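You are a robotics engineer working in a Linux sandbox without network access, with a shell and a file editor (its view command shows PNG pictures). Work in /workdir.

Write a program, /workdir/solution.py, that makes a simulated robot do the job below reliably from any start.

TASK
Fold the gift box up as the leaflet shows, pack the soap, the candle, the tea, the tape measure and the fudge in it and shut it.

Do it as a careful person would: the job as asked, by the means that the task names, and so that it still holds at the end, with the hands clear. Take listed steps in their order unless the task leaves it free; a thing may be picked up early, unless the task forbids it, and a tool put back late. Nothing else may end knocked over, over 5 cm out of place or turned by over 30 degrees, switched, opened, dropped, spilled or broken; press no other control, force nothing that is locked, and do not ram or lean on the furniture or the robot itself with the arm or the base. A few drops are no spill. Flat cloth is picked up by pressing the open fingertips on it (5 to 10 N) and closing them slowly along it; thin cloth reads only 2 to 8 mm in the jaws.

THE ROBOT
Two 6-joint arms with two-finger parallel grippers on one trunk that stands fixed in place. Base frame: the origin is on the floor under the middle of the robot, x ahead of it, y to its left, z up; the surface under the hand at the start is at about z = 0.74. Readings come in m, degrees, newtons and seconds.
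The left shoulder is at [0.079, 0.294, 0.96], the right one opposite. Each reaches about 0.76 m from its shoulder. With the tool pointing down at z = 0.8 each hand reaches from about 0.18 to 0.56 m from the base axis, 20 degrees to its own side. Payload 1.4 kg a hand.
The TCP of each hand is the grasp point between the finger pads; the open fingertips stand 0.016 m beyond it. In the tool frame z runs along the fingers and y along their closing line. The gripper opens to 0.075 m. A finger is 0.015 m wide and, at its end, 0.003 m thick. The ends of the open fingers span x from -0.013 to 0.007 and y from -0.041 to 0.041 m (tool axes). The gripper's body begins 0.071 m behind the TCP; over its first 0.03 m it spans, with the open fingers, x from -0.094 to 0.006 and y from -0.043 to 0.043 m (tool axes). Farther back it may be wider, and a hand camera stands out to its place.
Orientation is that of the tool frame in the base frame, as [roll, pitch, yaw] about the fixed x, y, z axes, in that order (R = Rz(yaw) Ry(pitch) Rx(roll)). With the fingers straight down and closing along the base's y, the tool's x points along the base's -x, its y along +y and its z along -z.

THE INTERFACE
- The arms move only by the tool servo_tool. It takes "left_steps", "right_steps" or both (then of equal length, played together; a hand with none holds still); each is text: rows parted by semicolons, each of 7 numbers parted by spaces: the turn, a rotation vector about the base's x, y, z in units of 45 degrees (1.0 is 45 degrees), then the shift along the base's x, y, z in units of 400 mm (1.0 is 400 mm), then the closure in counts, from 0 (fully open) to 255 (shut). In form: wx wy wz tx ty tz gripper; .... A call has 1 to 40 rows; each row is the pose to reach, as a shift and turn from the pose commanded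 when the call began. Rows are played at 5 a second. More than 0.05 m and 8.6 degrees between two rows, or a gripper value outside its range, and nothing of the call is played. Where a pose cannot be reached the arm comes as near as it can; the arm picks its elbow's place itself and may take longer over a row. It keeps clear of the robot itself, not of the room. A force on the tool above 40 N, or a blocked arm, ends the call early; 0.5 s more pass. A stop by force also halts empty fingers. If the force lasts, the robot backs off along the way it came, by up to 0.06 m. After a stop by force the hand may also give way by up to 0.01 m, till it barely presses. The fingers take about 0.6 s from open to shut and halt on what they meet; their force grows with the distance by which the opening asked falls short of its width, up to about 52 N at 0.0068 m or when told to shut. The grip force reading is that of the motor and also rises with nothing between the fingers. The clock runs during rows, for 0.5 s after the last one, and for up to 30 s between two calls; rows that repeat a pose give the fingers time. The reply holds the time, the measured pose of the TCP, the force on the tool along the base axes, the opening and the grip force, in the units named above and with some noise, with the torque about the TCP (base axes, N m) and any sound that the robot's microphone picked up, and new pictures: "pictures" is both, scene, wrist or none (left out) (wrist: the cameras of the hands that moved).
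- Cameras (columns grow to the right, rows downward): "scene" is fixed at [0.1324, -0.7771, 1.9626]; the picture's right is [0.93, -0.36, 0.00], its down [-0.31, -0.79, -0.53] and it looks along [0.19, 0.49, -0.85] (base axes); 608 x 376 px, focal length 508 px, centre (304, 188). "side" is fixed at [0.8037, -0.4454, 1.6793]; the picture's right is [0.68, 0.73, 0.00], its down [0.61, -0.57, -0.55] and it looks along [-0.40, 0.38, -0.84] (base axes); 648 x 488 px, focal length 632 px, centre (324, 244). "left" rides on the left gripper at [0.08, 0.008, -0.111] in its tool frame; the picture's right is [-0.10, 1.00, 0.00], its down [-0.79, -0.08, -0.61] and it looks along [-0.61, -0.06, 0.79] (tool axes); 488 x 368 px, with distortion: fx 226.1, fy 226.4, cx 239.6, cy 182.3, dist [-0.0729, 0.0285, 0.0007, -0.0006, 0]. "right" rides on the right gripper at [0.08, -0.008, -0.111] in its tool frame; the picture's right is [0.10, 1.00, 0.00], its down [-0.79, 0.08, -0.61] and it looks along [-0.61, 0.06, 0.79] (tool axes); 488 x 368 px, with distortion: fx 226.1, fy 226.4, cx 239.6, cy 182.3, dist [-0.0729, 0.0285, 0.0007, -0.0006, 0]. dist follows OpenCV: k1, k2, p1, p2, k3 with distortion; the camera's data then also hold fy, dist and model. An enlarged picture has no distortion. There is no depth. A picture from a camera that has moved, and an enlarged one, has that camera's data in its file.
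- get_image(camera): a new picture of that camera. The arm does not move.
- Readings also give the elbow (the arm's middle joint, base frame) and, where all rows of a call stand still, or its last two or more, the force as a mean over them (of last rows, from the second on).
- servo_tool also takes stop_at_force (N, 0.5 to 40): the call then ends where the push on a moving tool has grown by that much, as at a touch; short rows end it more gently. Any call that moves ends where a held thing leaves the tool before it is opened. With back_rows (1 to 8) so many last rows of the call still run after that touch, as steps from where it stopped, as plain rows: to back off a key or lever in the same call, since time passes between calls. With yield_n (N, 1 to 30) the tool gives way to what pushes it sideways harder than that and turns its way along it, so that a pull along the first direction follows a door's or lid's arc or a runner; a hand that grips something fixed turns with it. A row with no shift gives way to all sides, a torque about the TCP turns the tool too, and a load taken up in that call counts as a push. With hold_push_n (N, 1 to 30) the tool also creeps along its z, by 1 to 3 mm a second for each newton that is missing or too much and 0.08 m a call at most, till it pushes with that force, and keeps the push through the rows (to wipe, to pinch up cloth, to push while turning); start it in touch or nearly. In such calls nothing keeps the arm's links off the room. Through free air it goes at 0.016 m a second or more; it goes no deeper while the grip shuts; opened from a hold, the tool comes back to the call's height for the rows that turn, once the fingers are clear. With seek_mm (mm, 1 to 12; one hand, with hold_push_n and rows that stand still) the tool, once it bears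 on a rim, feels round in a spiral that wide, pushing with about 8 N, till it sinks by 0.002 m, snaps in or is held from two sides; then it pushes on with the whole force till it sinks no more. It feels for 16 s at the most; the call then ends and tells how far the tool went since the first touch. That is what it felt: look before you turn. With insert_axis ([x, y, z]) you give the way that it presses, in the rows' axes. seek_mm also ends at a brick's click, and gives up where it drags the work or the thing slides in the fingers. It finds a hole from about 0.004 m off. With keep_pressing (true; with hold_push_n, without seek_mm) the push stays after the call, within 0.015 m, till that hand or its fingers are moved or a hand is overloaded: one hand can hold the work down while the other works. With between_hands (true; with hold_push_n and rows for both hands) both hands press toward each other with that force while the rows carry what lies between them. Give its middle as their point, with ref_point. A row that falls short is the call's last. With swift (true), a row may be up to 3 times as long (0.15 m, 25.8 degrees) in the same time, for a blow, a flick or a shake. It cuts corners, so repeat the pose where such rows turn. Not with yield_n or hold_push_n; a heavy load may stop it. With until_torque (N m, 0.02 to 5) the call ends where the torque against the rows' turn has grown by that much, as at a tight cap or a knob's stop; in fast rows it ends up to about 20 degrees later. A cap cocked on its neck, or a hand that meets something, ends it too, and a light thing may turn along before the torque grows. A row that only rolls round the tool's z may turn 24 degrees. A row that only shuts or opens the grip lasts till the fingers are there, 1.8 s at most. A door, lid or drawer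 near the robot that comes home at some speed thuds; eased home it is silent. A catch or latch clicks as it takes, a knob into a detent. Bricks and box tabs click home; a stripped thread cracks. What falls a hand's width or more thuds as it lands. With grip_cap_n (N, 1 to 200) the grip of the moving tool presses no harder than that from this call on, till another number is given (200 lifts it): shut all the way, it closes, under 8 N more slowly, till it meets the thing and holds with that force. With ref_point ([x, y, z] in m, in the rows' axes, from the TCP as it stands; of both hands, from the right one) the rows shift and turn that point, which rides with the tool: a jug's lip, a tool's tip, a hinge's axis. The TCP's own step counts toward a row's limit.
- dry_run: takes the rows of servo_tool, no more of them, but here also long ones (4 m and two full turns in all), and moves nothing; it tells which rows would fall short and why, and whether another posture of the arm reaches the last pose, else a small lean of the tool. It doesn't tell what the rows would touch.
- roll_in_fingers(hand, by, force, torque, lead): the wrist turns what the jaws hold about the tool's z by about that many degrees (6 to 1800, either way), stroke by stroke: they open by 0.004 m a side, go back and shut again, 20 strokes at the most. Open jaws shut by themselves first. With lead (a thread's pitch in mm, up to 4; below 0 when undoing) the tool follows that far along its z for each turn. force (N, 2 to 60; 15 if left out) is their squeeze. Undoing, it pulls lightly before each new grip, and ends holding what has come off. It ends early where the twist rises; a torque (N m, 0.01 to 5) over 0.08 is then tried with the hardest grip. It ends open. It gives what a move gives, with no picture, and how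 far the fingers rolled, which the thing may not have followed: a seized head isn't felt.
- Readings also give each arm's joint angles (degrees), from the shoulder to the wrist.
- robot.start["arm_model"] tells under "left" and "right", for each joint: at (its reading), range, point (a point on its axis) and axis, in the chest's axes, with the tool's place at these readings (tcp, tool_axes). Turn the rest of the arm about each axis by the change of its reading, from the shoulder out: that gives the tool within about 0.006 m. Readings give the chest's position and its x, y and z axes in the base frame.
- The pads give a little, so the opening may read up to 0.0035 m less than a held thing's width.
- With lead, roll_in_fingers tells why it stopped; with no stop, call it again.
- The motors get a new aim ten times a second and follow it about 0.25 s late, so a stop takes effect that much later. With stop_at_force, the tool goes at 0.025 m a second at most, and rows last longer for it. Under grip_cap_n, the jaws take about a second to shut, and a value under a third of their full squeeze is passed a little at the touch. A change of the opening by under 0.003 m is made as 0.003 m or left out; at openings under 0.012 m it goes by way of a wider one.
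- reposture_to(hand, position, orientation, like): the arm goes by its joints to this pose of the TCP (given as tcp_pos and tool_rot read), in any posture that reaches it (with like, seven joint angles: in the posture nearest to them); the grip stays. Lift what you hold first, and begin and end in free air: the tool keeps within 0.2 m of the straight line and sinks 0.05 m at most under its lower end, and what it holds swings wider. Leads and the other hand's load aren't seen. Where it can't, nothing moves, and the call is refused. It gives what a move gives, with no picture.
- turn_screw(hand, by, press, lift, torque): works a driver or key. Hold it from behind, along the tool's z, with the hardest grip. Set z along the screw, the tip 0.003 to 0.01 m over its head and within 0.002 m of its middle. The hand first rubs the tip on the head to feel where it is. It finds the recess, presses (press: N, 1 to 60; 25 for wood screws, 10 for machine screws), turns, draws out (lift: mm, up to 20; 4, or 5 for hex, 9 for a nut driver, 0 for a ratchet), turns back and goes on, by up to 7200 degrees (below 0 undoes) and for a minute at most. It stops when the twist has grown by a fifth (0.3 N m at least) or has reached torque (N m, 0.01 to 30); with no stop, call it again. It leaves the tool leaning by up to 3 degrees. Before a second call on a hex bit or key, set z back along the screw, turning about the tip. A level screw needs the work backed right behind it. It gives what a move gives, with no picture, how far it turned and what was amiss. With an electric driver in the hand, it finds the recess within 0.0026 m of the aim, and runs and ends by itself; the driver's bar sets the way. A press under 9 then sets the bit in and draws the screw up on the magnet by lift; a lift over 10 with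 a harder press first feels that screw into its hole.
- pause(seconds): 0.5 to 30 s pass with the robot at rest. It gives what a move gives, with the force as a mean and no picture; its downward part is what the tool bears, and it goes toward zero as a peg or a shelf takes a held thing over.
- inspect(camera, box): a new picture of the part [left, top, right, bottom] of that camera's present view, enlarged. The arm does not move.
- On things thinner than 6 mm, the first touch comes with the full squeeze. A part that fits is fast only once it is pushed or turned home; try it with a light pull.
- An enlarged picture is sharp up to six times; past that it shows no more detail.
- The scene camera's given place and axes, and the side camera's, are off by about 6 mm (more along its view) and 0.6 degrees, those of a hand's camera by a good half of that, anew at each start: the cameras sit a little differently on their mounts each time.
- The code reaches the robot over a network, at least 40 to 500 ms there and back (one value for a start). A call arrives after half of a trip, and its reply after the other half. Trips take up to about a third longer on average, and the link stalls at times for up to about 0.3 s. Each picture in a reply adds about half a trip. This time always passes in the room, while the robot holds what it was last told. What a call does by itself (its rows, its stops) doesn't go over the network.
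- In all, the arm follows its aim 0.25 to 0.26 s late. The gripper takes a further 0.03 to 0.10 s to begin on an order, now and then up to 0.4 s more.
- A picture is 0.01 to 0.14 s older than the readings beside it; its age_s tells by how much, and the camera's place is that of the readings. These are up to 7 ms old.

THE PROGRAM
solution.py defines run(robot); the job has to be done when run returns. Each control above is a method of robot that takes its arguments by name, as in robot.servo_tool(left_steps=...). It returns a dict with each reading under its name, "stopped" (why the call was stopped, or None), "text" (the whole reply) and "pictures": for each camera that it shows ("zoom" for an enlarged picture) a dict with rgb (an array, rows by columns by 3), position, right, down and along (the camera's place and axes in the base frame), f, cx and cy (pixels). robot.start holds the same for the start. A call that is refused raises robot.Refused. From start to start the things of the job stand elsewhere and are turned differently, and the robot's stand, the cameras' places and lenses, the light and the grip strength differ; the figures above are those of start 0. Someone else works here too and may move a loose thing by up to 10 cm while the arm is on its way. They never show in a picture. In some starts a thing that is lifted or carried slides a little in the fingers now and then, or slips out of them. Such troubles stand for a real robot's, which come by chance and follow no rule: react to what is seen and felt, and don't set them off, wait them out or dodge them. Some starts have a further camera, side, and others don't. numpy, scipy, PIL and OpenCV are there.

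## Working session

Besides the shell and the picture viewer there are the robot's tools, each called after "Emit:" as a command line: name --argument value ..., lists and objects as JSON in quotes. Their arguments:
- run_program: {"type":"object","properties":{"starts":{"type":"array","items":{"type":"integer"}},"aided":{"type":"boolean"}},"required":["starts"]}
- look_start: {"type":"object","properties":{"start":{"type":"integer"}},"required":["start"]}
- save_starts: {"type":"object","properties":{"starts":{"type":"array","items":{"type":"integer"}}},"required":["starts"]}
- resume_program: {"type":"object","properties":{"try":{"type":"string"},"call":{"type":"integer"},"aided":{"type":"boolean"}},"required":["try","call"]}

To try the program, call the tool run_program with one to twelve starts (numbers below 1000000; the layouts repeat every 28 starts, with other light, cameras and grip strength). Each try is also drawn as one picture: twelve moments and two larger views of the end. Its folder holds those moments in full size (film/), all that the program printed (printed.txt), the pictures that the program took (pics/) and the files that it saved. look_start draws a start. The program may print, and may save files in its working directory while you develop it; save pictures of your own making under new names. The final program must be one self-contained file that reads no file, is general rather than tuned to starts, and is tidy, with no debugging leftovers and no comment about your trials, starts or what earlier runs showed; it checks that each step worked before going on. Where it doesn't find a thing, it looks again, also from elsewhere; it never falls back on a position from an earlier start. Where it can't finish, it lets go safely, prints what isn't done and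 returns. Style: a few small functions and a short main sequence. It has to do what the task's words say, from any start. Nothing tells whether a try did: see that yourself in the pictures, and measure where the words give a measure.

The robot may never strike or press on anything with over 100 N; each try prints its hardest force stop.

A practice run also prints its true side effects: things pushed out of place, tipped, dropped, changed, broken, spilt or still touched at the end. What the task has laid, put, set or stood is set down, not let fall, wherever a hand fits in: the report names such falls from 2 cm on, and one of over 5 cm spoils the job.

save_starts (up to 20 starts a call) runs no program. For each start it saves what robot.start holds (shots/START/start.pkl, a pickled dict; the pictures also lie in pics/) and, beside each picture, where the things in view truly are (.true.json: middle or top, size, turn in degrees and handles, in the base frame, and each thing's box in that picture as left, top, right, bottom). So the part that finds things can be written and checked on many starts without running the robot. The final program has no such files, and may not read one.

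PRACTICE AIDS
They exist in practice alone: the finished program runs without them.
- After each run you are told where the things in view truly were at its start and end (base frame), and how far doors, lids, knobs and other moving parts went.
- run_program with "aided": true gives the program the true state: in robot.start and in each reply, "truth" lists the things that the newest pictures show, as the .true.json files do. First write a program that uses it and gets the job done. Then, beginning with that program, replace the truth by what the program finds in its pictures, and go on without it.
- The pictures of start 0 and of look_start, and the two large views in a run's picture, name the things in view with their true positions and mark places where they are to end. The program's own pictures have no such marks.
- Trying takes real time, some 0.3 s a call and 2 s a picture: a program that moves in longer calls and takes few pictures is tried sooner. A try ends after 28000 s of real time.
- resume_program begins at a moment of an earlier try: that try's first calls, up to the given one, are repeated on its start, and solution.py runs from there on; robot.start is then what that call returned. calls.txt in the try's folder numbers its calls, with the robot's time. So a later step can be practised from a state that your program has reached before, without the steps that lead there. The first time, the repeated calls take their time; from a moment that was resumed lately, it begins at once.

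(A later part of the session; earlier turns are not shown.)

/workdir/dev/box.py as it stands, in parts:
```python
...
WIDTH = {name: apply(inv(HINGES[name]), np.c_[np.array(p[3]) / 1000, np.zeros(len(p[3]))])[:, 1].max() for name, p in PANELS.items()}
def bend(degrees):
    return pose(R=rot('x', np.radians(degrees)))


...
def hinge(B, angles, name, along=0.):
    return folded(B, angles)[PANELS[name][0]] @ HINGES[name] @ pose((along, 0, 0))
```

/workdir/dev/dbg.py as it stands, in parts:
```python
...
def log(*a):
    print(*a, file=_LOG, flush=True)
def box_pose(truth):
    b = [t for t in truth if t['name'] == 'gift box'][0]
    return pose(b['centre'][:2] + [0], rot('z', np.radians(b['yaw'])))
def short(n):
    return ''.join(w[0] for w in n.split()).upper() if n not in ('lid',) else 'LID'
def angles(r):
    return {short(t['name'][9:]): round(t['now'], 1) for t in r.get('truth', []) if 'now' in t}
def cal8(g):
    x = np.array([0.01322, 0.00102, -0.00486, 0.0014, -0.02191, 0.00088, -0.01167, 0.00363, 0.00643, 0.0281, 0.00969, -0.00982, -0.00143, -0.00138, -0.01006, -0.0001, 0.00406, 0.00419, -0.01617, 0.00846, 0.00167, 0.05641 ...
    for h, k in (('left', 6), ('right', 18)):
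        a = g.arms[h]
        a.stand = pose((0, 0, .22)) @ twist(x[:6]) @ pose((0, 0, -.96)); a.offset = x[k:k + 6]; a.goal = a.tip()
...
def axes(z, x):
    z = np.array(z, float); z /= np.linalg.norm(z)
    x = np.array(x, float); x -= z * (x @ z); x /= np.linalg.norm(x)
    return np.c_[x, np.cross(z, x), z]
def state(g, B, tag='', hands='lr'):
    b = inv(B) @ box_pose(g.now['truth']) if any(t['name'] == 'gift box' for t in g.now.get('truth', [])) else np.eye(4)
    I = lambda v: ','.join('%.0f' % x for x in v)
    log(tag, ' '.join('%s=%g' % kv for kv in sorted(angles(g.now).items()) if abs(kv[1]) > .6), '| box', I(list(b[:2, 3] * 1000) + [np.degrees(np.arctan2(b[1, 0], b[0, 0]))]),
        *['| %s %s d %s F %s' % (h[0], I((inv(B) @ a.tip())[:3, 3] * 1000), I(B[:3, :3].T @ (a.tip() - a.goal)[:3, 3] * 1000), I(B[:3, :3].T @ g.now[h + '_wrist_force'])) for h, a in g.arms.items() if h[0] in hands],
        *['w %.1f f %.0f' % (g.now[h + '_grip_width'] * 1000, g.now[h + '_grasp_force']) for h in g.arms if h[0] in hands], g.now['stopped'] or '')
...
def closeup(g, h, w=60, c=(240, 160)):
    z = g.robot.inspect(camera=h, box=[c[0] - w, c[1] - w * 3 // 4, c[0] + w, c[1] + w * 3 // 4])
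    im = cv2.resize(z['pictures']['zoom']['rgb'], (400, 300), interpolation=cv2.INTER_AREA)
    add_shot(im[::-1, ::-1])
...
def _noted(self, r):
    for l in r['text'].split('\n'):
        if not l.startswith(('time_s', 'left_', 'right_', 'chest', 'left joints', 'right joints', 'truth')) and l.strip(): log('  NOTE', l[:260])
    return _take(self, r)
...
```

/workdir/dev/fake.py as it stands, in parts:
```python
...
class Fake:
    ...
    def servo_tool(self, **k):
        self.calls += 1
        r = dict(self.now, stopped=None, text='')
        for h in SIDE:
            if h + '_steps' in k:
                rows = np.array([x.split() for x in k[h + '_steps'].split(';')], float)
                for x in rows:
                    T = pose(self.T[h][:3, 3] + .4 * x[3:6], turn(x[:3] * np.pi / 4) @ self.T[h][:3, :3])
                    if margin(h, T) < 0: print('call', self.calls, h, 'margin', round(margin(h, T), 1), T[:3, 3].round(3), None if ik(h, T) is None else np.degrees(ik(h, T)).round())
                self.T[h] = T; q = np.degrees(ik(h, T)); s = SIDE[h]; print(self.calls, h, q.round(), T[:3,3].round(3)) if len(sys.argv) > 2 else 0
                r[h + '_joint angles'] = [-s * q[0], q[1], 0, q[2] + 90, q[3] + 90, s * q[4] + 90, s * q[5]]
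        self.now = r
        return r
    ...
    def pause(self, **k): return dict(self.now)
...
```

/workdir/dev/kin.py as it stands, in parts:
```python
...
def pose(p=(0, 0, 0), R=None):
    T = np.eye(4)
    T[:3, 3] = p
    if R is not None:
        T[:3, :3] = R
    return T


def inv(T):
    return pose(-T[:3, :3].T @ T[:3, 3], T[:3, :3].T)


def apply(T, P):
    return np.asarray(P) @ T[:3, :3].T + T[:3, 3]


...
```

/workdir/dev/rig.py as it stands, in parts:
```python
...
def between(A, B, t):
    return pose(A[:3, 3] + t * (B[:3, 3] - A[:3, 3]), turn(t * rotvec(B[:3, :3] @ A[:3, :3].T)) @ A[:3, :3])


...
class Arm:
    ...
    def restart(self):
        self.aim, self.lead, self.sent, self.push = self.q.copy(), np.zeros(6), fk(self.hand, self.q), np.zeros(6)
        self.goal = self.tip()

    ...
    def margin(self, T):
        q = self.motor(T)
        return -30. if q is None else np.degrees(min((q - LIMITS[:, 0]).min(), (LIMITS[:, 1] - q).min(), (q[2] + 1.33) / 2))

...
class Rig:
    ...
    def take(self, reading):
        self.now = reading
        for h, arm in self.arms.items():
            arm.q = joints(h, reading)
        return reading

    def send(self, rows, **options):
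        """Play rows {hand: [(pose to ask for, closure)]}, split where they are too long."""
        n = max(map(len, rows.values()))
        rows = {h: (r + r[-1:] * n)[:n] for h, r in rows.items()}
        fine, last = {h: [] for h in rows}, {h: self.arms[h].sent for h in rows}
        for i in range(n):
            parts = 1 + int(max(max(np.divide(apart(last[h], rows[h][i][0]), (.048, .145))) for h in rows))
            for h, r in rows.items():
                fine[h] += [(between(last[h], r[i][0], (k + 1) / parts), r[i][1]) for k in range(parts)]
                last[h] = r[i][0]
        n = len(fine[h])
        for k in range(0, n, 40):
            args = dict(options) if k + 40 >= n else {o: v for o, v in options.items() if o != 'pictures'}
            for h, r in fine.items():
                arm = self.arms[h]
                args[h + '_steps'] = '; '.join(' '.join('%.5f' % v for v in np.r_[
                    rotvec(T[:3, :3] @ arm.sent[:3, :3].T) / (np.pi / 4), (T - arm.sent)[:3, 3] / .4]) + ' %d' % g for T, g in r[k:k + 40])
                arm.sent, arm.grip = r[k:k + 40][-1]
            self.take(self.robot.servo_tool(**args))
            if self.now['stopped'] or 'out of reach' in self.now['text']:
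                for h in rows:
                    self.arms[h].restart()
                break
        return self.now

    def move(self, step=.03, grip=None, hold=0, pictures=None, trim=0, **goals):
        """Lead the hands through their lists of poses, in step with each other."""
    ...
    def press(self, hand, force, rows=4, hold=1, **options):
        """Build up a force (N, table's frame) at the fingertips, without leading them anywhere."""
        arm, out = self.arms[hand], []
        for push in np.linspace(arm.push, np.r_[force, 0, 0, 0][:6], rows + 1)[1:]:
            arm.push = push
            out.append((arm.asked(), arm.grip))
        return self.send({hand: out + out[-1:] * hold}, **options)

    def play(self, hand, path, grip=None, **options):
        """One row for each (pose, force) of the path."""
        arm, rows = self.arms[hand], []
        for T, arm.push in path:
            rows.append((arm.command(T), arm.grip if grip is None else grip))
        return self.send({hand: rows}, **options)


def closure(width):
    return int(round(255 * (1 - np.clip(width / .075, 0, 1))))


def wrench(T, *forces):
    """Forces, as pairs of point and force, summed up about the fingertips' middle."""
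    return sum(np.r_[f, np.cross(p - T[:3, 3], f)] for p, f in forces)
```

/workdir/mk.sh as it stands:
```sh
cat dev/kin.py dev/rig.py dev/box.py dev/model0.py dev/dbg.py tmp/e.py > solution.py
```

```bash
cd /workdir; python3 - <<'EOF'
s=open('dev/dbg.py').read()
s=s.replace("'right joints', 'truth'))","'right joints', 'truth', 'stops so far'))")
open('dev/dbg.py','w').write(s)
s=open('dev/rig.py').read()
s=s.replace("""            if self.now['stopped'] or 'out of reach' in self.now['text']:
                for h in rows:
                    self.arms[h].restart()
                break""","""            short = re.search(r'as far as the arm can: row (\\d+)', self.now['text'])
            if 'now the measured one' in self.now['text']:
                for h in rows:
                    self.arms[h].restart()
            elif short:
                for h, r in fine.items():
                    self.arms[h].sent = r[k + int(short[1]) - 1][0]
            if self.now['stopped'] or short:
                break""")
open('dev/rig.py','w').write(s)
s=open('dev/kin.py').read()
open('dev/kin.py','w').write('import re\n'+s)
EOF
cat > tmp/e.py <<'EOF'
def pinch_pose(H, L, d, f, theta, gap=0):
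    i, o = np.array([0, -d, .0015]), bend(theta)[:3, :3] @ (0, L + gap, -.0015)
    y = (o - i) / np.linalg.norm(o - i)
    return H @ pose((i + o) / 2, axes((0, y[2], -y[1]), (f, 0, 0))), apply(H, i), apply(H, o)


def pinch_lift(g, h, B, key, d=.006, N=20, P=24, top=40, table=.25, rate=2):
    arm, L = g.arms[h], WIDTH[key] - .003 * (key == 'IW')
    score, along, f = max((min(arm.margin(pinch_pose(hinge(B, {}, key, a), L, d, f, t)[0]) for t in (0, top)) - 100 * abs(a), a, f) for a in (np.arange(-.04, .041, .01) if key != 'IW' else (0,)) for f in (1, -1))
    H = hinge(B, {}, key, along)
    log('---', key, d, N, P, table, rate, 'score', score, along, f)
    if score < 0: return
    at = lambda t, gap=0: pinch_pose(H, L, d, f, t, gap)
    T, i, o = at(0, .008)
    up = lambda z: pose((0, 0, z)) @ T
    g.move(**{h: up(.08)}, grip=closure(L + d + .007)); g.move(**{h: up(.01)}, step=.02); g.move(**{h: up(0)}, step=.003, hold=1)
    g.press(h, wrench(T, (i, np.array([0, 0, -P + 2])), (o, np.array([0, 0, -2])))); state(g, B, 'pressed', h[0])
    T, i, o = at(0)
    g.play(h, [(between(arm.goal, T, t), arm.push) for t in (.3, .6, 1, 1, 1, 1)], grip=255, grip_cap_n=N); state(g, B, 'pinched', h[0])
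    a0 = 0
    for a1 in (12, 24, top):
        path = []
        for a in np.arange(a0 + rate, a1 + 1, rate):
            T, i, o = at(a)
            n = (H @ bend(a))[:3, 2]
            path.append((T, wrench(T, (i, np.array([0, 0, -P]) - H[:3, 1] * table * (P - 7) * min(1, a / 6)), (o, n * .27 / L * min(1, a / 12)))))
        g.play(h, path, pictures='wrist'); a0 = a1; state(g, B, '  up %d' % a1, h[0])
        if a1 == 24: closeup(g, h, 80)
        if angles(g.now).get(key, 0) < 4: break
    else:
        g.take(g.robot.pause(seconds=3))
    g.press(h, (0, 0, -3), rows=3, hold=0)
    g.play(h, [(T, arm.push), (pose((0, 0, .01)) @ T, np.zeros(6))], grip=closure(.06), grip_cap_n=200)
    g.move(**{h: pose((0, 0, .08)) @ T}, pictures='both'); state(g, B, 'off', h[0])
    return angles(g.now).get(key, 0) > 8


def grasp_turn(g, h, H, L, B, t0=30, phi=15, f=1, top=152):
    def at(theta, r, side=0):
        t, p = np.radians(theta), np.radians(phi)
        d, n = np.array([0, np.cos(t), np.sin(t)]), np.array([0, -np.sin(t), np.cos(t)])
        return H @ pose(r * d + side * n, axes(-d * np.cos(p) - np.array([f * np.sin(p), 0, 0]), (f, 0, 0)))
    w = .03
    t = np.radians(t0)
    lower = lambda y: H @ pose((0, y + (-np.sin(t)) * w / 2, .002 + np.cos(t) * w / 2)) @ pose(R=(inv(H) @ at(t0, 0))[:3, :3])
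    g.move(**{h: pose((0, 0, .04)) @ lower(L + .015)}, grip=closure(w)); g.move(**{h: lower(L + .015)}, step=.01, hold=1); state(g, B, 'before', h[0]); closeup(g, h, 80)
    g.move(**{h: lower(.024)}, step=.006, hold=1); state(g, B, 'in', h[0]); closeup(g, h, 80)
    for ww in (.02, .012, .006):
        g.move(**{h: at(t0, .016, (ww - .003) / 2 * .5)}, grip=closure(ww), step=.006)
    g.move(**{h: at(t0, .016)}, grip=255, hold=3, pictures='wrist'); state(g, B, 'grasped', h[0]); closeup(g, h, 80)
    for a0, a1 in ((t0, 60), (60, 90), (90, 120), (120, top)):
        g.move(**{h: [at(a, .016) for a in np.linspace(a0, a1, 7)[1:]]}, hold=1, pictures='both'); state(g, B, 'turn %d' % a1, h[0]); log('torque', H[:3, :3].T @ g.now[h + '_wrist_torque'])
    g.take(g.robot.pause(seconds=8)); state(g, B, 'held', h[0]); log('torque', H[:3, :3].T @ g.now[h + '_wrist_torque']); closeup(g, h, 80)
    g.move(**{h: [at(a, .016) for a in np.linspace(top, 92, 10)[1:]]}, hold=1)
    g.move(**{h: at(92, .016)}, grip=closure(.04), hold=2); g.move(**{h: at(92, .1)}, pictures='both'); state(g, B, 'done', h[0])


def run(robot):
    g = Rig(robot); cal8(g)
    B = box_pose(robot.start['truth'])
    for h, key in (('left', 'LS'), ('left', 'RS'), ('left', 'IW'), ('right', 'LLW'), ('right', 'RLW'), ('right', 'LF')):
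        ok = pinch_lift(g, h, B, key)
        B = box_pose(g.now['truth'])
    if ok:
        grasp_turn(g, 'right', hinge(B, {}, 'LF'), .0404, B)
EOF
sh mk.sh; python3 dev/fake.py 8; grep -e --- /tmp/fk/out.txt
```

```text
call 11 left margin -0.0 [0.333 0.019 0.864] [-40.  56. -37.  -2. -24. -48.]
ok 67
--- LS 0.006 20 24 0.25 2 score -11.144572064822993 6.938893903907228e-18 1
--- RS 0.006 20 24 0.25 2 score 7.351236066546564 0.040000000000000015 1
--- IW 0.006 20 24 0.25 2 score 16.913245010008904 0 -1
--- LLW 0.006 20 24 0.25 2 score 20.575994776400034 6.938893903907228e-18 -1
--- RLW 0.006 20 24 0.25 2 score 20.219577658532437 6.938893903907228e-18 1
--- LF 0.006 20 24 0.25 2 score 38.067866305982804 0.040000000000000015 1
```

Emit:
run_program --starts '[8]' --aided true

```text
start 8: the program ran to its end; ended at 155 s after 82 calls; force stops 1, the hardest at 40 N; side effects: none; picture: runs/027_start8/film.png
truly, at the start (base frame, m): gift box middle [0.424, 0.001, 0.741], turned -173.0 degrees; soap middle [0.319, 0.248, 0.75], turned 177.0 degrees; gift box inside top [0.424, -0.001, 0.743], turned -173.0 degrees; candle middle [0.412, 0.268, 0.75], turned 73.0 degrees; tea middle [0.542, 0.242, 0.75], turned -84.0 degrees; tape measure middle [0.35, -0.38, 0.749], turned 42.0 degrees; fudge middle [0.391, -0.501, 0.75], turned 57.0 degrees; gift box right lid wing middle [0.353, -0.241, 0.741], turned to 0.0 degrees (shut 90.0, open 0.0); gift box right back ear middle [0.329, -0.128, 0.741], turned to 0.0 degrees (shut 90.0, open 0.0); gift box lid middle [0.453, -0.224, 0.741], turned to 0.0 degrees (shut 90.0, open 0.0); gift box back wall middle [0.439, -0.114, 0.741], turned to -0.0 degrees (shut 90.0, open 0.0); gift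 box right side middle [0.313, -0.013, 0.741], turned to 0.0 degrees (shut 90.0, open 0.0); gift box lid flap middle [0.467, -0.33, 0.741], turned to 0.0 degrees (shut 90.0, open 0.0); gift box left lid wing middle [0.554, -0.214, 0.741], turned to 0.0 degrees (shut 90.0, open 0.0); gift box left back ear middle [0.549, -0.099, 0.741], turned to 0.0 degrees (shut 90.0, open 0.0); gift box left side middle [0.534, 0.016, 0.741], turned to 0.0 degrees (shut 90.0, open 0.0)
truly, at the end (base frame, m): gift box middle [0.402, -0.002, 0.742], turned -172.0 degrees; soap middle [0.319, 0.248, 0.75], turned 177.0 degrees; gift box inside top [0.402, -0.003, 0.743], turned -172.0 degrees; candle middle [0.412, 0.268, 0.75], turned 73.0 degrees; tea middle [0.542, 0.242, 0.75], turned -84.0 degrees; tape measure middle [0.35, -0.38, 0.749], turned 42.0 degrees; fudge middle [0.391, -0.501, 0.75], turned 57.0 degrees; gift box lid flap middle [0.444, -0.312, 0.762], turned to 90.9 degrees (shut 90.0, open 0.0); gift box inner wall middle [0.378, 0.168, 0.747], turned to 13.8 degrees (shut 90.0, open 0.0); gift box wall top middle [0.382, 0.141, 0.742], turned to -0.5 degrees (shut 90.0, open 0.0); gift box front wall middle [0.386, 0.114, 0.742], turned to 0.1 degrees (shut 90.0, open 0.0); gift box lid middle [0.432, -0.227, 0.741], turned to 0.0 degrees (shut 90.0, open 0.0); gift box left front ear middle [0.496, 0.13, 0.742], turned to 0.0 degrees (shut 90.0, open 0.0); gift box right lid wing middle [0.333, -0.244, 0.746], turned to 14.9 degrees (shut 90.0, open 0.0); gift box left lid wing middle [0.533, -0.216, 0.742], turned to 0.2 degrees (shut 90.0, open 0.0); gift box right front ear middle [0.277, 0.1, 0.748], turned to 0.0 degrees (shut 90.0, open 0.0)
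truly, parts that move: gift box right lid wing turns from 90 (shut) to 0 (open) degrees: 0 at the start, 0 to 34.7 on the way, 14.9 at the end; gift box right back ear turns from 90 (shut) to 0 (open) degrees: 0 at the start, 0 to 0 on the way, 0 at the end; gift box lid turns from 90 (shut) to 0 (open) degrees: 0 at the start, 0 to 1 on the way, 0 at the end; gift box back wall turns from 90 (shut) to 0 (open) degrees: -0 at the start, -0.1 to 0.1 on the way, -0 at the end; gift box right side turns from 90 (shut) to 0 (open) degrees: 0 at the start, 0 to 37.3 on the way, 16.5 at the end; gift box lid flap turns from 90 (shut) to 0 (open) degrees: 0 at the start, 0 to 152.6 on the way, 90.9 at the end; gift box left lid wing turns from 90 (shut) to 0 (open) degrees: 0 at the start, 0 to 7.8 on the way, 0.2 at the end; gift box left back ear turns from 90 (shut) to 0 (open) degrees: 0 at the start, 0 to 0.2 on the way, 0.2 at the end
```

```bash
cd /workdir; cat $(ls -d runs/*|tail -1)/out.txt
```

```text
--- LS 0.006 20 24 0.25 2 score -11.144572064822993 6.938893903907228e-18 1
--- RS 0.006 20 24 0.25 2 score 7.351236066546564 0.040000000000000015 1
pressed  | box 0,0,-0 | l 118,-42,-3 d 6,-2,-5 F -4,1,27 w 61.4 f 0 
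  NOTE stopped in row 4 (left hand): the force on the tool passed its limit at 40 N (the readings are from after the stop); the commanded pose is now the measured one
pinched  | box 2,-0,1 | l 112,-40,0 d 0,0,0 F 1,-0,7 w 52.5 f 0 stopped in row 4 (left hand): the force on the tool passed its limit at 40 N (the readings are from after the stop); the commanded pose is now the measured one
  up 12 RS=11.3 | box 1,-0,1 | l 111,-40,4 d 3,-0,-3 F 6,1,21 w 45.4 f 16 
  up 24 RS=22.3 | box 1,-0,-0 | l 107,-40,8 d 1,0,-4 F 7,-0,20 w 45.4 f 16 
  up 40 RS=36.5 | box 1,-0,-0 | l 101,-39,12 d -1,1,-5 F 8,0,21 w 44.8 f 16 
off RS=16.5 | box 0,0,-0 | l 97,-32,93 d -6,8,-4 F 0,0,-0 w 60.2 f 0 
--- IW 0.006 20 24 0.25 2 score 16.913245010008904 0 -1
pressed RS=16.5 | box 0,0,-0 | l 5,-177,-4 d 5,-4,-5 F -1,-1,29 w 60.2 f 0 
pinched RS=16.5 | box -0,-1,-0 | l 2,-172,-2 d 2,-3,-4 F -1,0,27 w 48.6 f 16 
  up 12 IW=9.2 RS=16.5 WT=2.6 | box -0,-1,-0 | l 2,-168,4 d 2,1,-3 F 0,-5,20 w 48.0 f 15 
  up 24 IW=15.8 RS=16.5 WT=7 | box -0,-1,-0 | l 2,-164,8 d 2,3,-3 F -0,-6,20 w 47.7 f 16 
  up 40 IW=31.6 RS=16.5 WT=5.1 | box -0,-1,-0 | l 2,-162,12 d 2,1,-6 F 0,-7,21 w 43.8 f 16 
off IW=13.8 RS=16.5 | box 0,0,-0 | l -4,-166,97 d -4,-3,-0 F 1,-0,-0 w 59.8 f 0 
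--- LLW 0.006 20 24 0.25 2 score 20.575994776400034 6.938893903907228e-18 -1
pressed IW=13.8 | box 0,0,-0 | r -101,245,-8 d 2,3,-9 F 1,-0,25 w 52.8 f 0 
pinched IW=13.8 | box 0,0,-0 | r -99,245,-6 d -0,3,-7 F -0,-1,18 w 47.0 f 16 
  up 12 IW=13.8 LLW=7.8 | box 19,-1,1 | r -78,242,-3 d 21,0,-8 F -7,1,13 w 43.2 f 11 
  up 24 IW=13.8 | box 26,-3,-0 | r -53,239,-4 d 44,-3,-14 F -4,-1,15 w 5.8 f 0 
off IW=13.8 | box 24,-3,-0 | r -105,243,93 d -8,1,3 F -0,-0,-0 w 60.2 f 0 
--- RLW 0.006 20 24 0.25 2 score 24.338063585931174 6.938893903907228e-18 1
pressed IW=13.8 | box 1,-0,-0 | r 111,243,-2 d 8,1,-4 F -5,-1,23 w 52.8 f 0 
pinched IW=13.8 | box 2,1,-0 | r 108,243,-2 d 9,1,-3 F -0,-0,20 w 45.4 f 16 
  up 12 IW=13.8 RLW=11.8 | box 2,1,-0 | r 101,243,4 d 2,1,-2 F 6,0,18 w 44.8 f 16 
  up 24 IW=13.8 RLW=22.5 | box 2,1,-0 | r 101,244,7 d 3,2,-3 F 8,-0,17 w 39.7 f 9 
  up 40 IW=13.8 RLW=34.6 | box -3,0,-0 | r 92,244,9 d -3,2,-5 F 9,0,19 w 37.4 f 16 
off IW=13.8 RLW=14.9 | box -3,0,-0 | r 86,245,96 d -9,3,1 F -0,1,0 w 59.8 f 0 
--- LF 0.006 20 24 0.25 2 score 41.395854090557044 0.040000000000000015 1
pressed IW=13.8 RLW=14.9 | box 0,0,-0 | r 41,336,-3 d 1,1,-5 F -3,-4,24 w 53.4 f 0 
pinched IW=13.8 RLW=14.9 | box 0,3,-0 | r 42,335,-4 d 2,4,-5 F -1,2,26 w 48.0 f 16 
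  up 12 IW=13.8 LF=13.2 RLW=14.9 | box 0,2,-0 | r 40,331,3 d 0,0,-3 F -3,7,14 w 45.1 f 14 
  up 24 IW=13.8 LF=20.6 RLW=14.9 | box -2,-5,-0 | r 41,325,4 d 1,-5,-6 F -0,6,19 w 37.8 f 16 
  up 40 IW=13.8 LF=34.1 RLW=14.9 | box -1,-7,-0 | r 40,319,8 d 0,-8,-6 F 0,8,19 w 37.4 f 15 
off IW=13.8 LF=15.2 RLW=14.9 | box -1,-8,-0 | r 34,330,99 d -6,3,5 F 0,0,-0 w 60.2 f 0 
before IW=13.8 LF=15.2 RLW=14.9 | box 0,0,-0 | r 1,362,14 d 1,1,-2 F 3,-2,1 w 30.4 f 0 
in IW=13.8 LF=15.2 RLW=14.9 | box 0,-5,-0 | r 2,331,16 d 2,1,-1 F -2,2,-2 w 30.4 f 0 
grasped IW=13.8 LF=29 RLW=14.9 | box 3,-9,-0 | r 1,328,13 d 1,0,3 F 1,-3,2 w 1.9 f 55 
turn 60 IW=13.8 LF=56.9 RLW=14.9 | box 4,-14,-0 | r 3,316,21 d 3,-6,5 F -1,0,1 w 2.2 f 54 
torque [-0.222 -0.003  0.2  ]
turn 90 IW=13.8 LF=86.8 RLW=14.9 | box 4,-13,1 | r 1,305,25 d 1,-9,7 F 0,-1,4 w 2.2 f 54 
torque [-0.2147  0.0566  0.14  ]
turn 120 IW=13.8 LF=119.6 RLW=14.9 | box 2,-0,1 | r -1,303,22 d -1,-3,6 F 2,-0,3 w 1.9 f 54 
torque [-0.0703 -0.1626  0.06  ]
turn 152 IW=13.8 LF=152.4 RLW=14.9 | box 1,8,1 | r -0,299,11 d -0,-0,2 F 1,2,2 w 1.9 f 54 
torque [-0.1076 -0.1379 -0.04  ]
held IW=13.8 LF=152.6 RLW=14.9 | box 1,8,1 | r -0,299,11 d -0,-0,2 F 1,1,2 w 1.9 f 54 
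torque [-0.0879 -0.0597  0.04  ]
done IW=13.8 LF=90.9 RLW=14.9 | box 2,11,1 | r -8,312,104 d -8,2,3 F -0,-0,-0 w 40.0 f 0 
```

View /workdir/runs/027_start8/sheet.png

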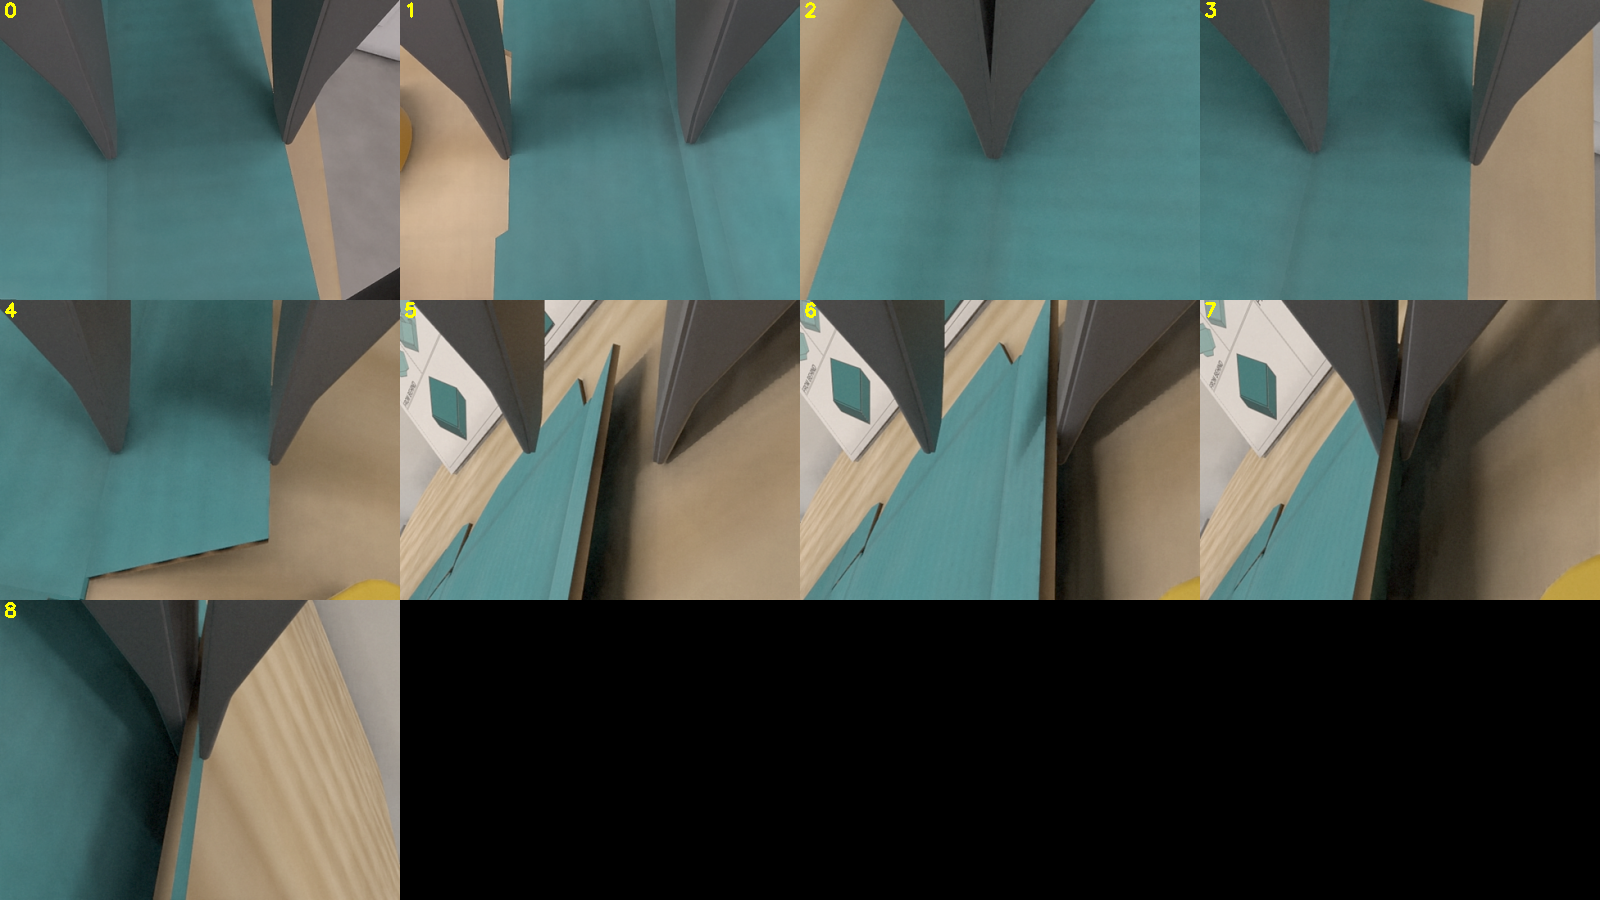

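View /workdir/runs/027_start8/film.png

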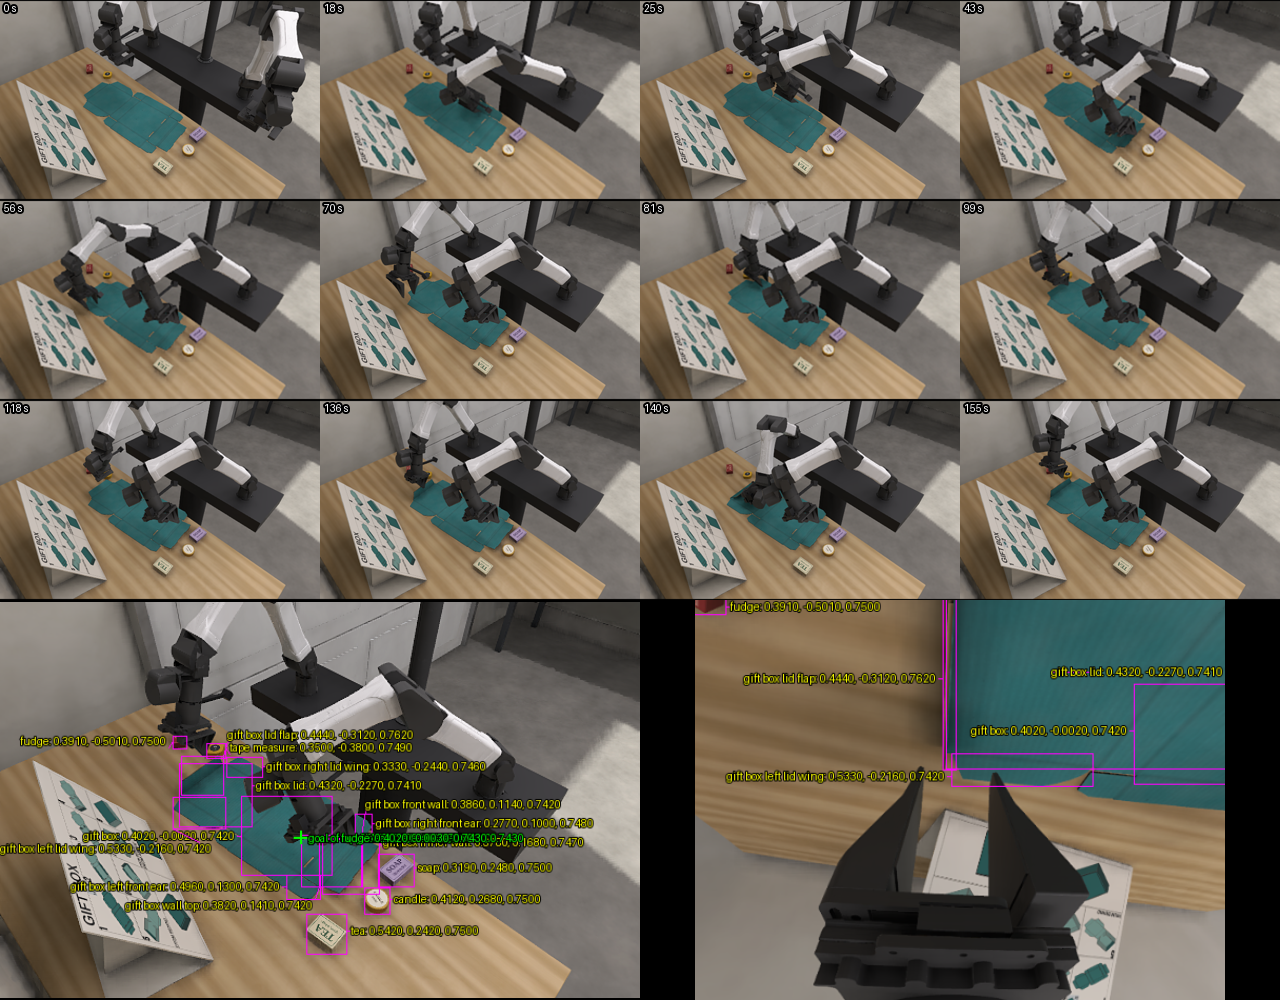

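```bash
cd /workdir; mkdir -p old; cp dev/*.py old/; cp tmp/e.py tmp/e_pinch2.py; cat > dev/kin.py <<'EOF'
import itertools
import re

import cv2
import numpy as np
from scipy.ndimage import map_coordinates
from scipy.spatial.transform import Rotation

# ---------------------------------------------------------------- poses (all of these take arrays of them)


def rot(axis, angle):
    c, s = np.cos(angle), np.sin(angle)
    k, i, j = {'x': (0, 1, 2), 'y': (1, 2, 0), 'z': (2, 0, 1)}[axis]
    R = np.zeros(np.shape(angle) + (3, 3))
    R[..., k, k], R[..., i, i], R[..., j, j], R[..., j, i], R[..., i, j] = 1, c, c, s, -s
    return R


def pose(p=(0, 0, 0), R=np.eye(3)):
    T = np.zeros(np.broadcast_shapes(np.shape(p)[:-1], np.shape(R)[:-2]) + (4, 4))
    T[..., :3, :3], T[..., :3, 3], T[..., 3, 3] = R, p, 1
    return T


def vec(*parts):
    return np.stack(np.broadcast_arrays(*parts), -1).astype(float)


def shift(x=0., y=0., z=0.):
    return pose(vec(x, y, z))


def spin(axis, degrees):
    return pose(R=rot(axis, np.radians(degrees)))


def planar(x, y, degrees):
    return shift(x, y) @ spin('z', degrees)


def heading(T):
    return np.degrees(np.arctan2(T[..., 1, 0], T[..., 0, 0]))


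def wrap(degrees, period=360):
    return (degrees + period / 2) % period - period / 2


def inv(T):
    R = np.swapaxes(T[..., :3, :3], -1, -2)
    return pose(-(R @ T[..., :3, 3:])[..., 0], R)


def apply(T, P):
    P = np.asarray(P, float)
    if P.ndim == 1:
        return T[..., :3, :3] @ P + T[..., :3, 3]
    return P @ np.swapaxes(T[..., :3, :3], -1, -2) + T[..., None, :3, 3]


def norm(v):
    return np.linalg.norm(v, axis=-1)


def rotvec(R):
    return Rotation.from_matrix(R).as_rotvec()


def twist(x):
    return pose(x[:3], Rotation.from_rotvec(x[3:]).as_matrix())


def between(A, B, t):
    turn = Rotation.from_rotvec(t * rotvec(B[:3, :3] @ A[:3, :3].T)).as_matrix()
    return pose(A[:3, 3] + t * (B[:3, 3] - A[:3, 3]), turn @ A[:3, :3])


def apart(A, B):
    return np.array([norm(A[:3, 3] - B[:3, 3]), norm(rotvec(B[:3, :3] @ A[:3, :3].T))])


# ---------------------------------------------------------------- the arms' geometry

SIDE = {'left': 1, 'right': -1}
OTHER = {'left': 'right', 'right': 'left'}
SHOULDER = {hand: np.array([.06, .3 * side, .96]) for hand, side in SIDE.items()}
LINKS = [('z', None), ('y', (.02, 0, 0)), ('y', (0, 0, .264)), ('y', (.245, 0, .06)), ('x', (0, 0, -.074)), ('z', (0, 0, 0))]
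LIMITS = np.radians([[-148, -88, -88, -178, -88, -118], [148, 118, 85, -2, 88, 118]])
DOWN = spin('y', 180)
FLANGE = shift(-.044, 0, -.1663) @ DOWN
TIP = shift(.001, 0, .015)
MASSES = [(1, (0, 0, .13), 1.47), (2, (.12, 0, .054), .98), (3, (0, 0, -.054), .47), (4, (0, 0, -.01), .4), (5, (0, 0, -.07), .6)]


def joints(hand, reading):
    q, s = reading[hand + '_joint angles'], SIDE[hand]
    return np.radians([-s * q[0], q[1], q[3] - 90, q[4] - 90, s * (q[5] - 90), s * q[6]])


def frames(hand, q):
    T, out = np.eye(4), []
    for i, (axis, offset) in enumerate(LINKS):
        T = T @ pose(offset or SHOULDER[hand], rot(axis, q[..., i]))
        out.append(T)
    return out


def fk(hand, q):
    return frames(hand, q)[-1] @ FLANGE


def jacobian(hand, q):
    """How the fingertips shift and turn with each joint."""
    F = frames(hand, q)
    tip = (F[-1] @ FLANGE @ TIP)[:3, 3]
    axes = [T[:3, 'xyz'.index(link[0])] for T, link in zip(F, LINKS)]
    return np.array([np.r_[np.cross(a, tip - T[:3, 3]), a] for a, T in zip(axes, F)]).T


def ik(hand, T):
    """Joint angles for tool poses; where the arm is too short, it is stretched out."""
    W = T @ inv(FLANGE)
    x, y, z = np.moveaxis(W[..., :3, 3] - SHOULDER[hand], -1, 0)
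    swing = np.arctan2(y, x)
    M = rot('z', -swing) @ W[..., :3, :3]
    pitch = np.arctan2(M[..., 0, 2], M[..., 2, 2])
    r, h = np.hypot(x, y) - .02 + .074 * np.sin(pitch), z + .074 * np.cos(pitch)
    upper, lower, d = .264, np.hypot(.245, .06), np.hypot(r, h)
    lift = np.pi / 2 - np.arctan2(h, r) - np.arccos(np.clip((upper ** 2 + d ** 2 - lower ** 2) / (2 * upper * d), -1, 1))
    fore = np.arctan2(.06, .245) - np.arctan2(h - upper * np.cos(lift), r - upper * np.sin(lift))
    return vec(swing, lift, fore - lift, pitch - fore, -np.arcsin(np.clip(M[..., 1, 2], -1, 1)), np.arctan2(M[..., 1, 0], M[..., 1, 1]))


def leeway(q):
    """How far (degrees) joint angles lie inside the arm's range, a straight elbow being its end."""
    return np.degrees(np.minimum(np.minimum(q - LIMITS[0], LIMITS[1] - q).min(-1), (q[..., 2] + 1.2) / 2))


def gravity_torque(hand, q):
    F, tau = frames(hand, q), np.zeros(6)
    for i, centre, mass in MASSES:
        p = apply(F[i], centre)
        for j in range(1, i + 1):
            a, d = F[j][:3, 'xyz'.index(LINKS[j][0])], p - F[j][:3, 3]
            tau[j] += 9.81 * mass * (a[1] * d[0] - a[0] * d[1])
    return tau
EOF
cat tmp/ortho2.py; ls tmp; python3 - <<'EOF'
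import json
d=json.load(open('/workdir/shots/8/pics/000_scene.true.json'))
for t in d['things'][:8]: print(t)
EOF
```

```text
import sys, pickle, json, numpy as np, cv2
sys.path.insert(0,'dev')
from kin import *
exec(open('dev/model0.py').read())
tiles=[]
for n in range(28):
    s=pickle.load(open(f'shots/{n}/start.pkl','rb'))
    tr={}
    import glob
    for f in glob.glob(f'shots/{n}/pics/*.true.json'):
        for t in json.load(open(f))['things']: tr[t['name']]=t
    b=tr['gift box']
    X,Y=np.meshgrid(np.arange(.95,-.05,-.005),np.arange(.75,-.75,-.005),indexing='ij')
    P=np.stack([X,Y,0*X+.74],-1)
    out=None
    for cam in ('scene','side'):
        if cam not in s['pictures']: continue
        p=s['pictures'][cam]; uv=project(p,cam_pose(p),P).astype(np.float32)
        im=cv2.remap(p['rgb'],uv[...,0],uv[...,1],cv2.INTER_LINEAR)
        if out is None: out=im
        else:
            f=lambda i:(i.max(2).astype(int)-i.min(2))
            out=np.where((f(out)<20)[...,None]&(f(im)>25)[...,None]|(out.max(2)==0)[...,None],im,out)
    out=np.ascontiguousarray((255*(out/255.)**.8).astype(np.uint8))
    px=lambda x,y:(int((.75-y)/.005),int((.95-x)/.005))
    for y in (.3,-.3):
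        cv2.circle(out,px(.06,y),3,(255,0,0),-1); cv2.circle(out,px(.06,y),100,(255,0,0),1)
    cv2.line(out,px(.17,.4),px(.17,-.4),(255,255,0),1)
    cv2.putText(out,'%d (%.2f,%.2f) %d'%(n,b['centre'][0],b['centre'][1],b['yaw']),(2,12),0,.45,(255,255,0),1)
    tiles.append(out)
cv2.imwrite('tmp/a.png',np.vstack([np.hstack(tiles[i:i+5]+[0*tiles[0]]*(5-len(tiles[i:i+5]))) for i in range(0,28,5)])[...,::-1])
a.png
cal.py
cal2.py
cal_005_start36.pkl
cal_005_start8.pkl
e.py
e_pinch.py
e_pinch2.py
geo.py
kin0.py
ortho.py
ortho2.py
out.txt
scenes0.png
scenes1.png
scenes2.png
t.py
{'name': 'gift box', 'centre': [0.424, 0.001, 0.741], 'size': [0.173, 0.183, 0.003], 'yaw': -173.0, 'tilt': 0, 'foot_top_z': [0.74, 0.743], 'box': [222, 189, 321, 265]}
{'name': 'soap', 'centre': [0.319, 0.248, 0.75], 'size': [0.07, 0.045, 0.02], 'yaw': 177.0, 'tilt': 0, 'foot_top_z': [0.74, 0.76], 'box': [359, 239, 393, 270]}
{'name': 'gift box inside', 'top': [0.424, -0.001, 0.743], 'size': [0.146, 0.146], 'yaw': -173.0}
{'name': 'candle', 'centre': [0.412, 0.268, 0.75], 'size': [0.054, 0.054, 0.02], 'yaw': 73.0, 'tilt': 0, 'foot_top_z': [0.74, 0.76], 'box': [346, 271, 370, 296]}
{'name': 'tea', 'centre': [0.542, 0.242, 0.75], 'size': [0.066, 0.048, 0.02], 'yaw': -84.0, 'tilt': 0, 'foot_top_z': [0.74, 0.76], 'box': [291, 296, 329, 334]}
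{'name': 'tape measure', 'centre': [0.35, -0.38, 0.749], 'size': [0.05, 0.048, 0.019], 'yaw': 42.0, 'tilt': 0, 'foot_top_z': [0.74, 0.759], 'box': [195, 134, 214, 148]}
{'name': 'fudge', 'centre': [0.391, -0.501, 0.75], 'size': [0.072, 0.036, 0.02], 'yaw': 57.0, 'tilt': 0, 'foot_top_z': [0.74, 0.76], 'box': [164, 119, 177, 139]}
{'name': 'gift box right lid wing', 'centre': [0.353, -0.241, 0.741], 'handles': [[0.341, -0.254, 0.741]], 'moves': 'turns', 'axis': [-0.13, 0.99, 0.0], 'pivot': [0.372, -0.235, 0.741], 'now': 0.0, 'shut_open': [90.0, 0.0], 'box': [210, 153, 253, 181]}
```

```bash
cd /workdir; sed -i "s#sys.path.insert(0,'dev')#sys.path.insert(0,'old')#; s#dev/model0.py#old/model0.py#" tmp/ortho2.py; python3 tmp/ortho2.py; cat tmp/cal2.py
```

```text
import sys,pickle
for f in ('kin','rig0','model0'): exec(open(f'dev/{f}.py').read())
from scipy.optimize import least_squares
PLAY=np.radians([.15,.06,0,.05,.11,.15]); SAG=np.radians([0,.06,.05,.7,1.0,0])
d=[x for x in pickle.load(open(f'tmp/cal_005_start8.pkl','rb')) if x[7]<.4]
M={}
for h in SIDE:
    M[h]=np.mean([inv(x[5])@x[4] for x in d if x[0]==h],0); M[h][:3,:3]=Rot.from_matrix(M[h][:3,:3]).as_matrix()
W=[np.linalg.cholesky(np.linalg.inv(x[6]*.3+np.diag([.0003**2]*3+[.001**2]*3))).T for x in d]
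tq=[gravity_torque(x[0],x[1]) for x in d]
def err(x):
    E=[]
    for (h,q,qc,C,*_),t in zip(d,tq):
        k=6 if h=='left' else 18
        E_=inv(C)@pose((0,0,.96))@twist(x[:6])@pose((0,0,-.96))@fk(h,q+x[k:k+6]+PLAY*np.sign(q-qc)+SAG*t)@M[h]@twist(x[k+6:k+12]); E.append(np.r_[E_[:3,3],rotvec(E_[:3,:3])])
    return np.array(E)
prior=np.r_[[.02]*6,([.05]*6+[.004]*3+[.008]*3)*2]
sol=least_squares(lambda y:np.r_[np.concatenate([w@e for w,e in zip(W,err(y))]),y/prior],np.zeros(30),x_scale=prior)
print(sol.cost,err(sol.x).std(0)); print(sol.x.round(5).tolist()); print(M)
for h,k in(('left',6),('right',18)): print((M[h]@twist(sol.x[k+6:k+12])).round(4))
```

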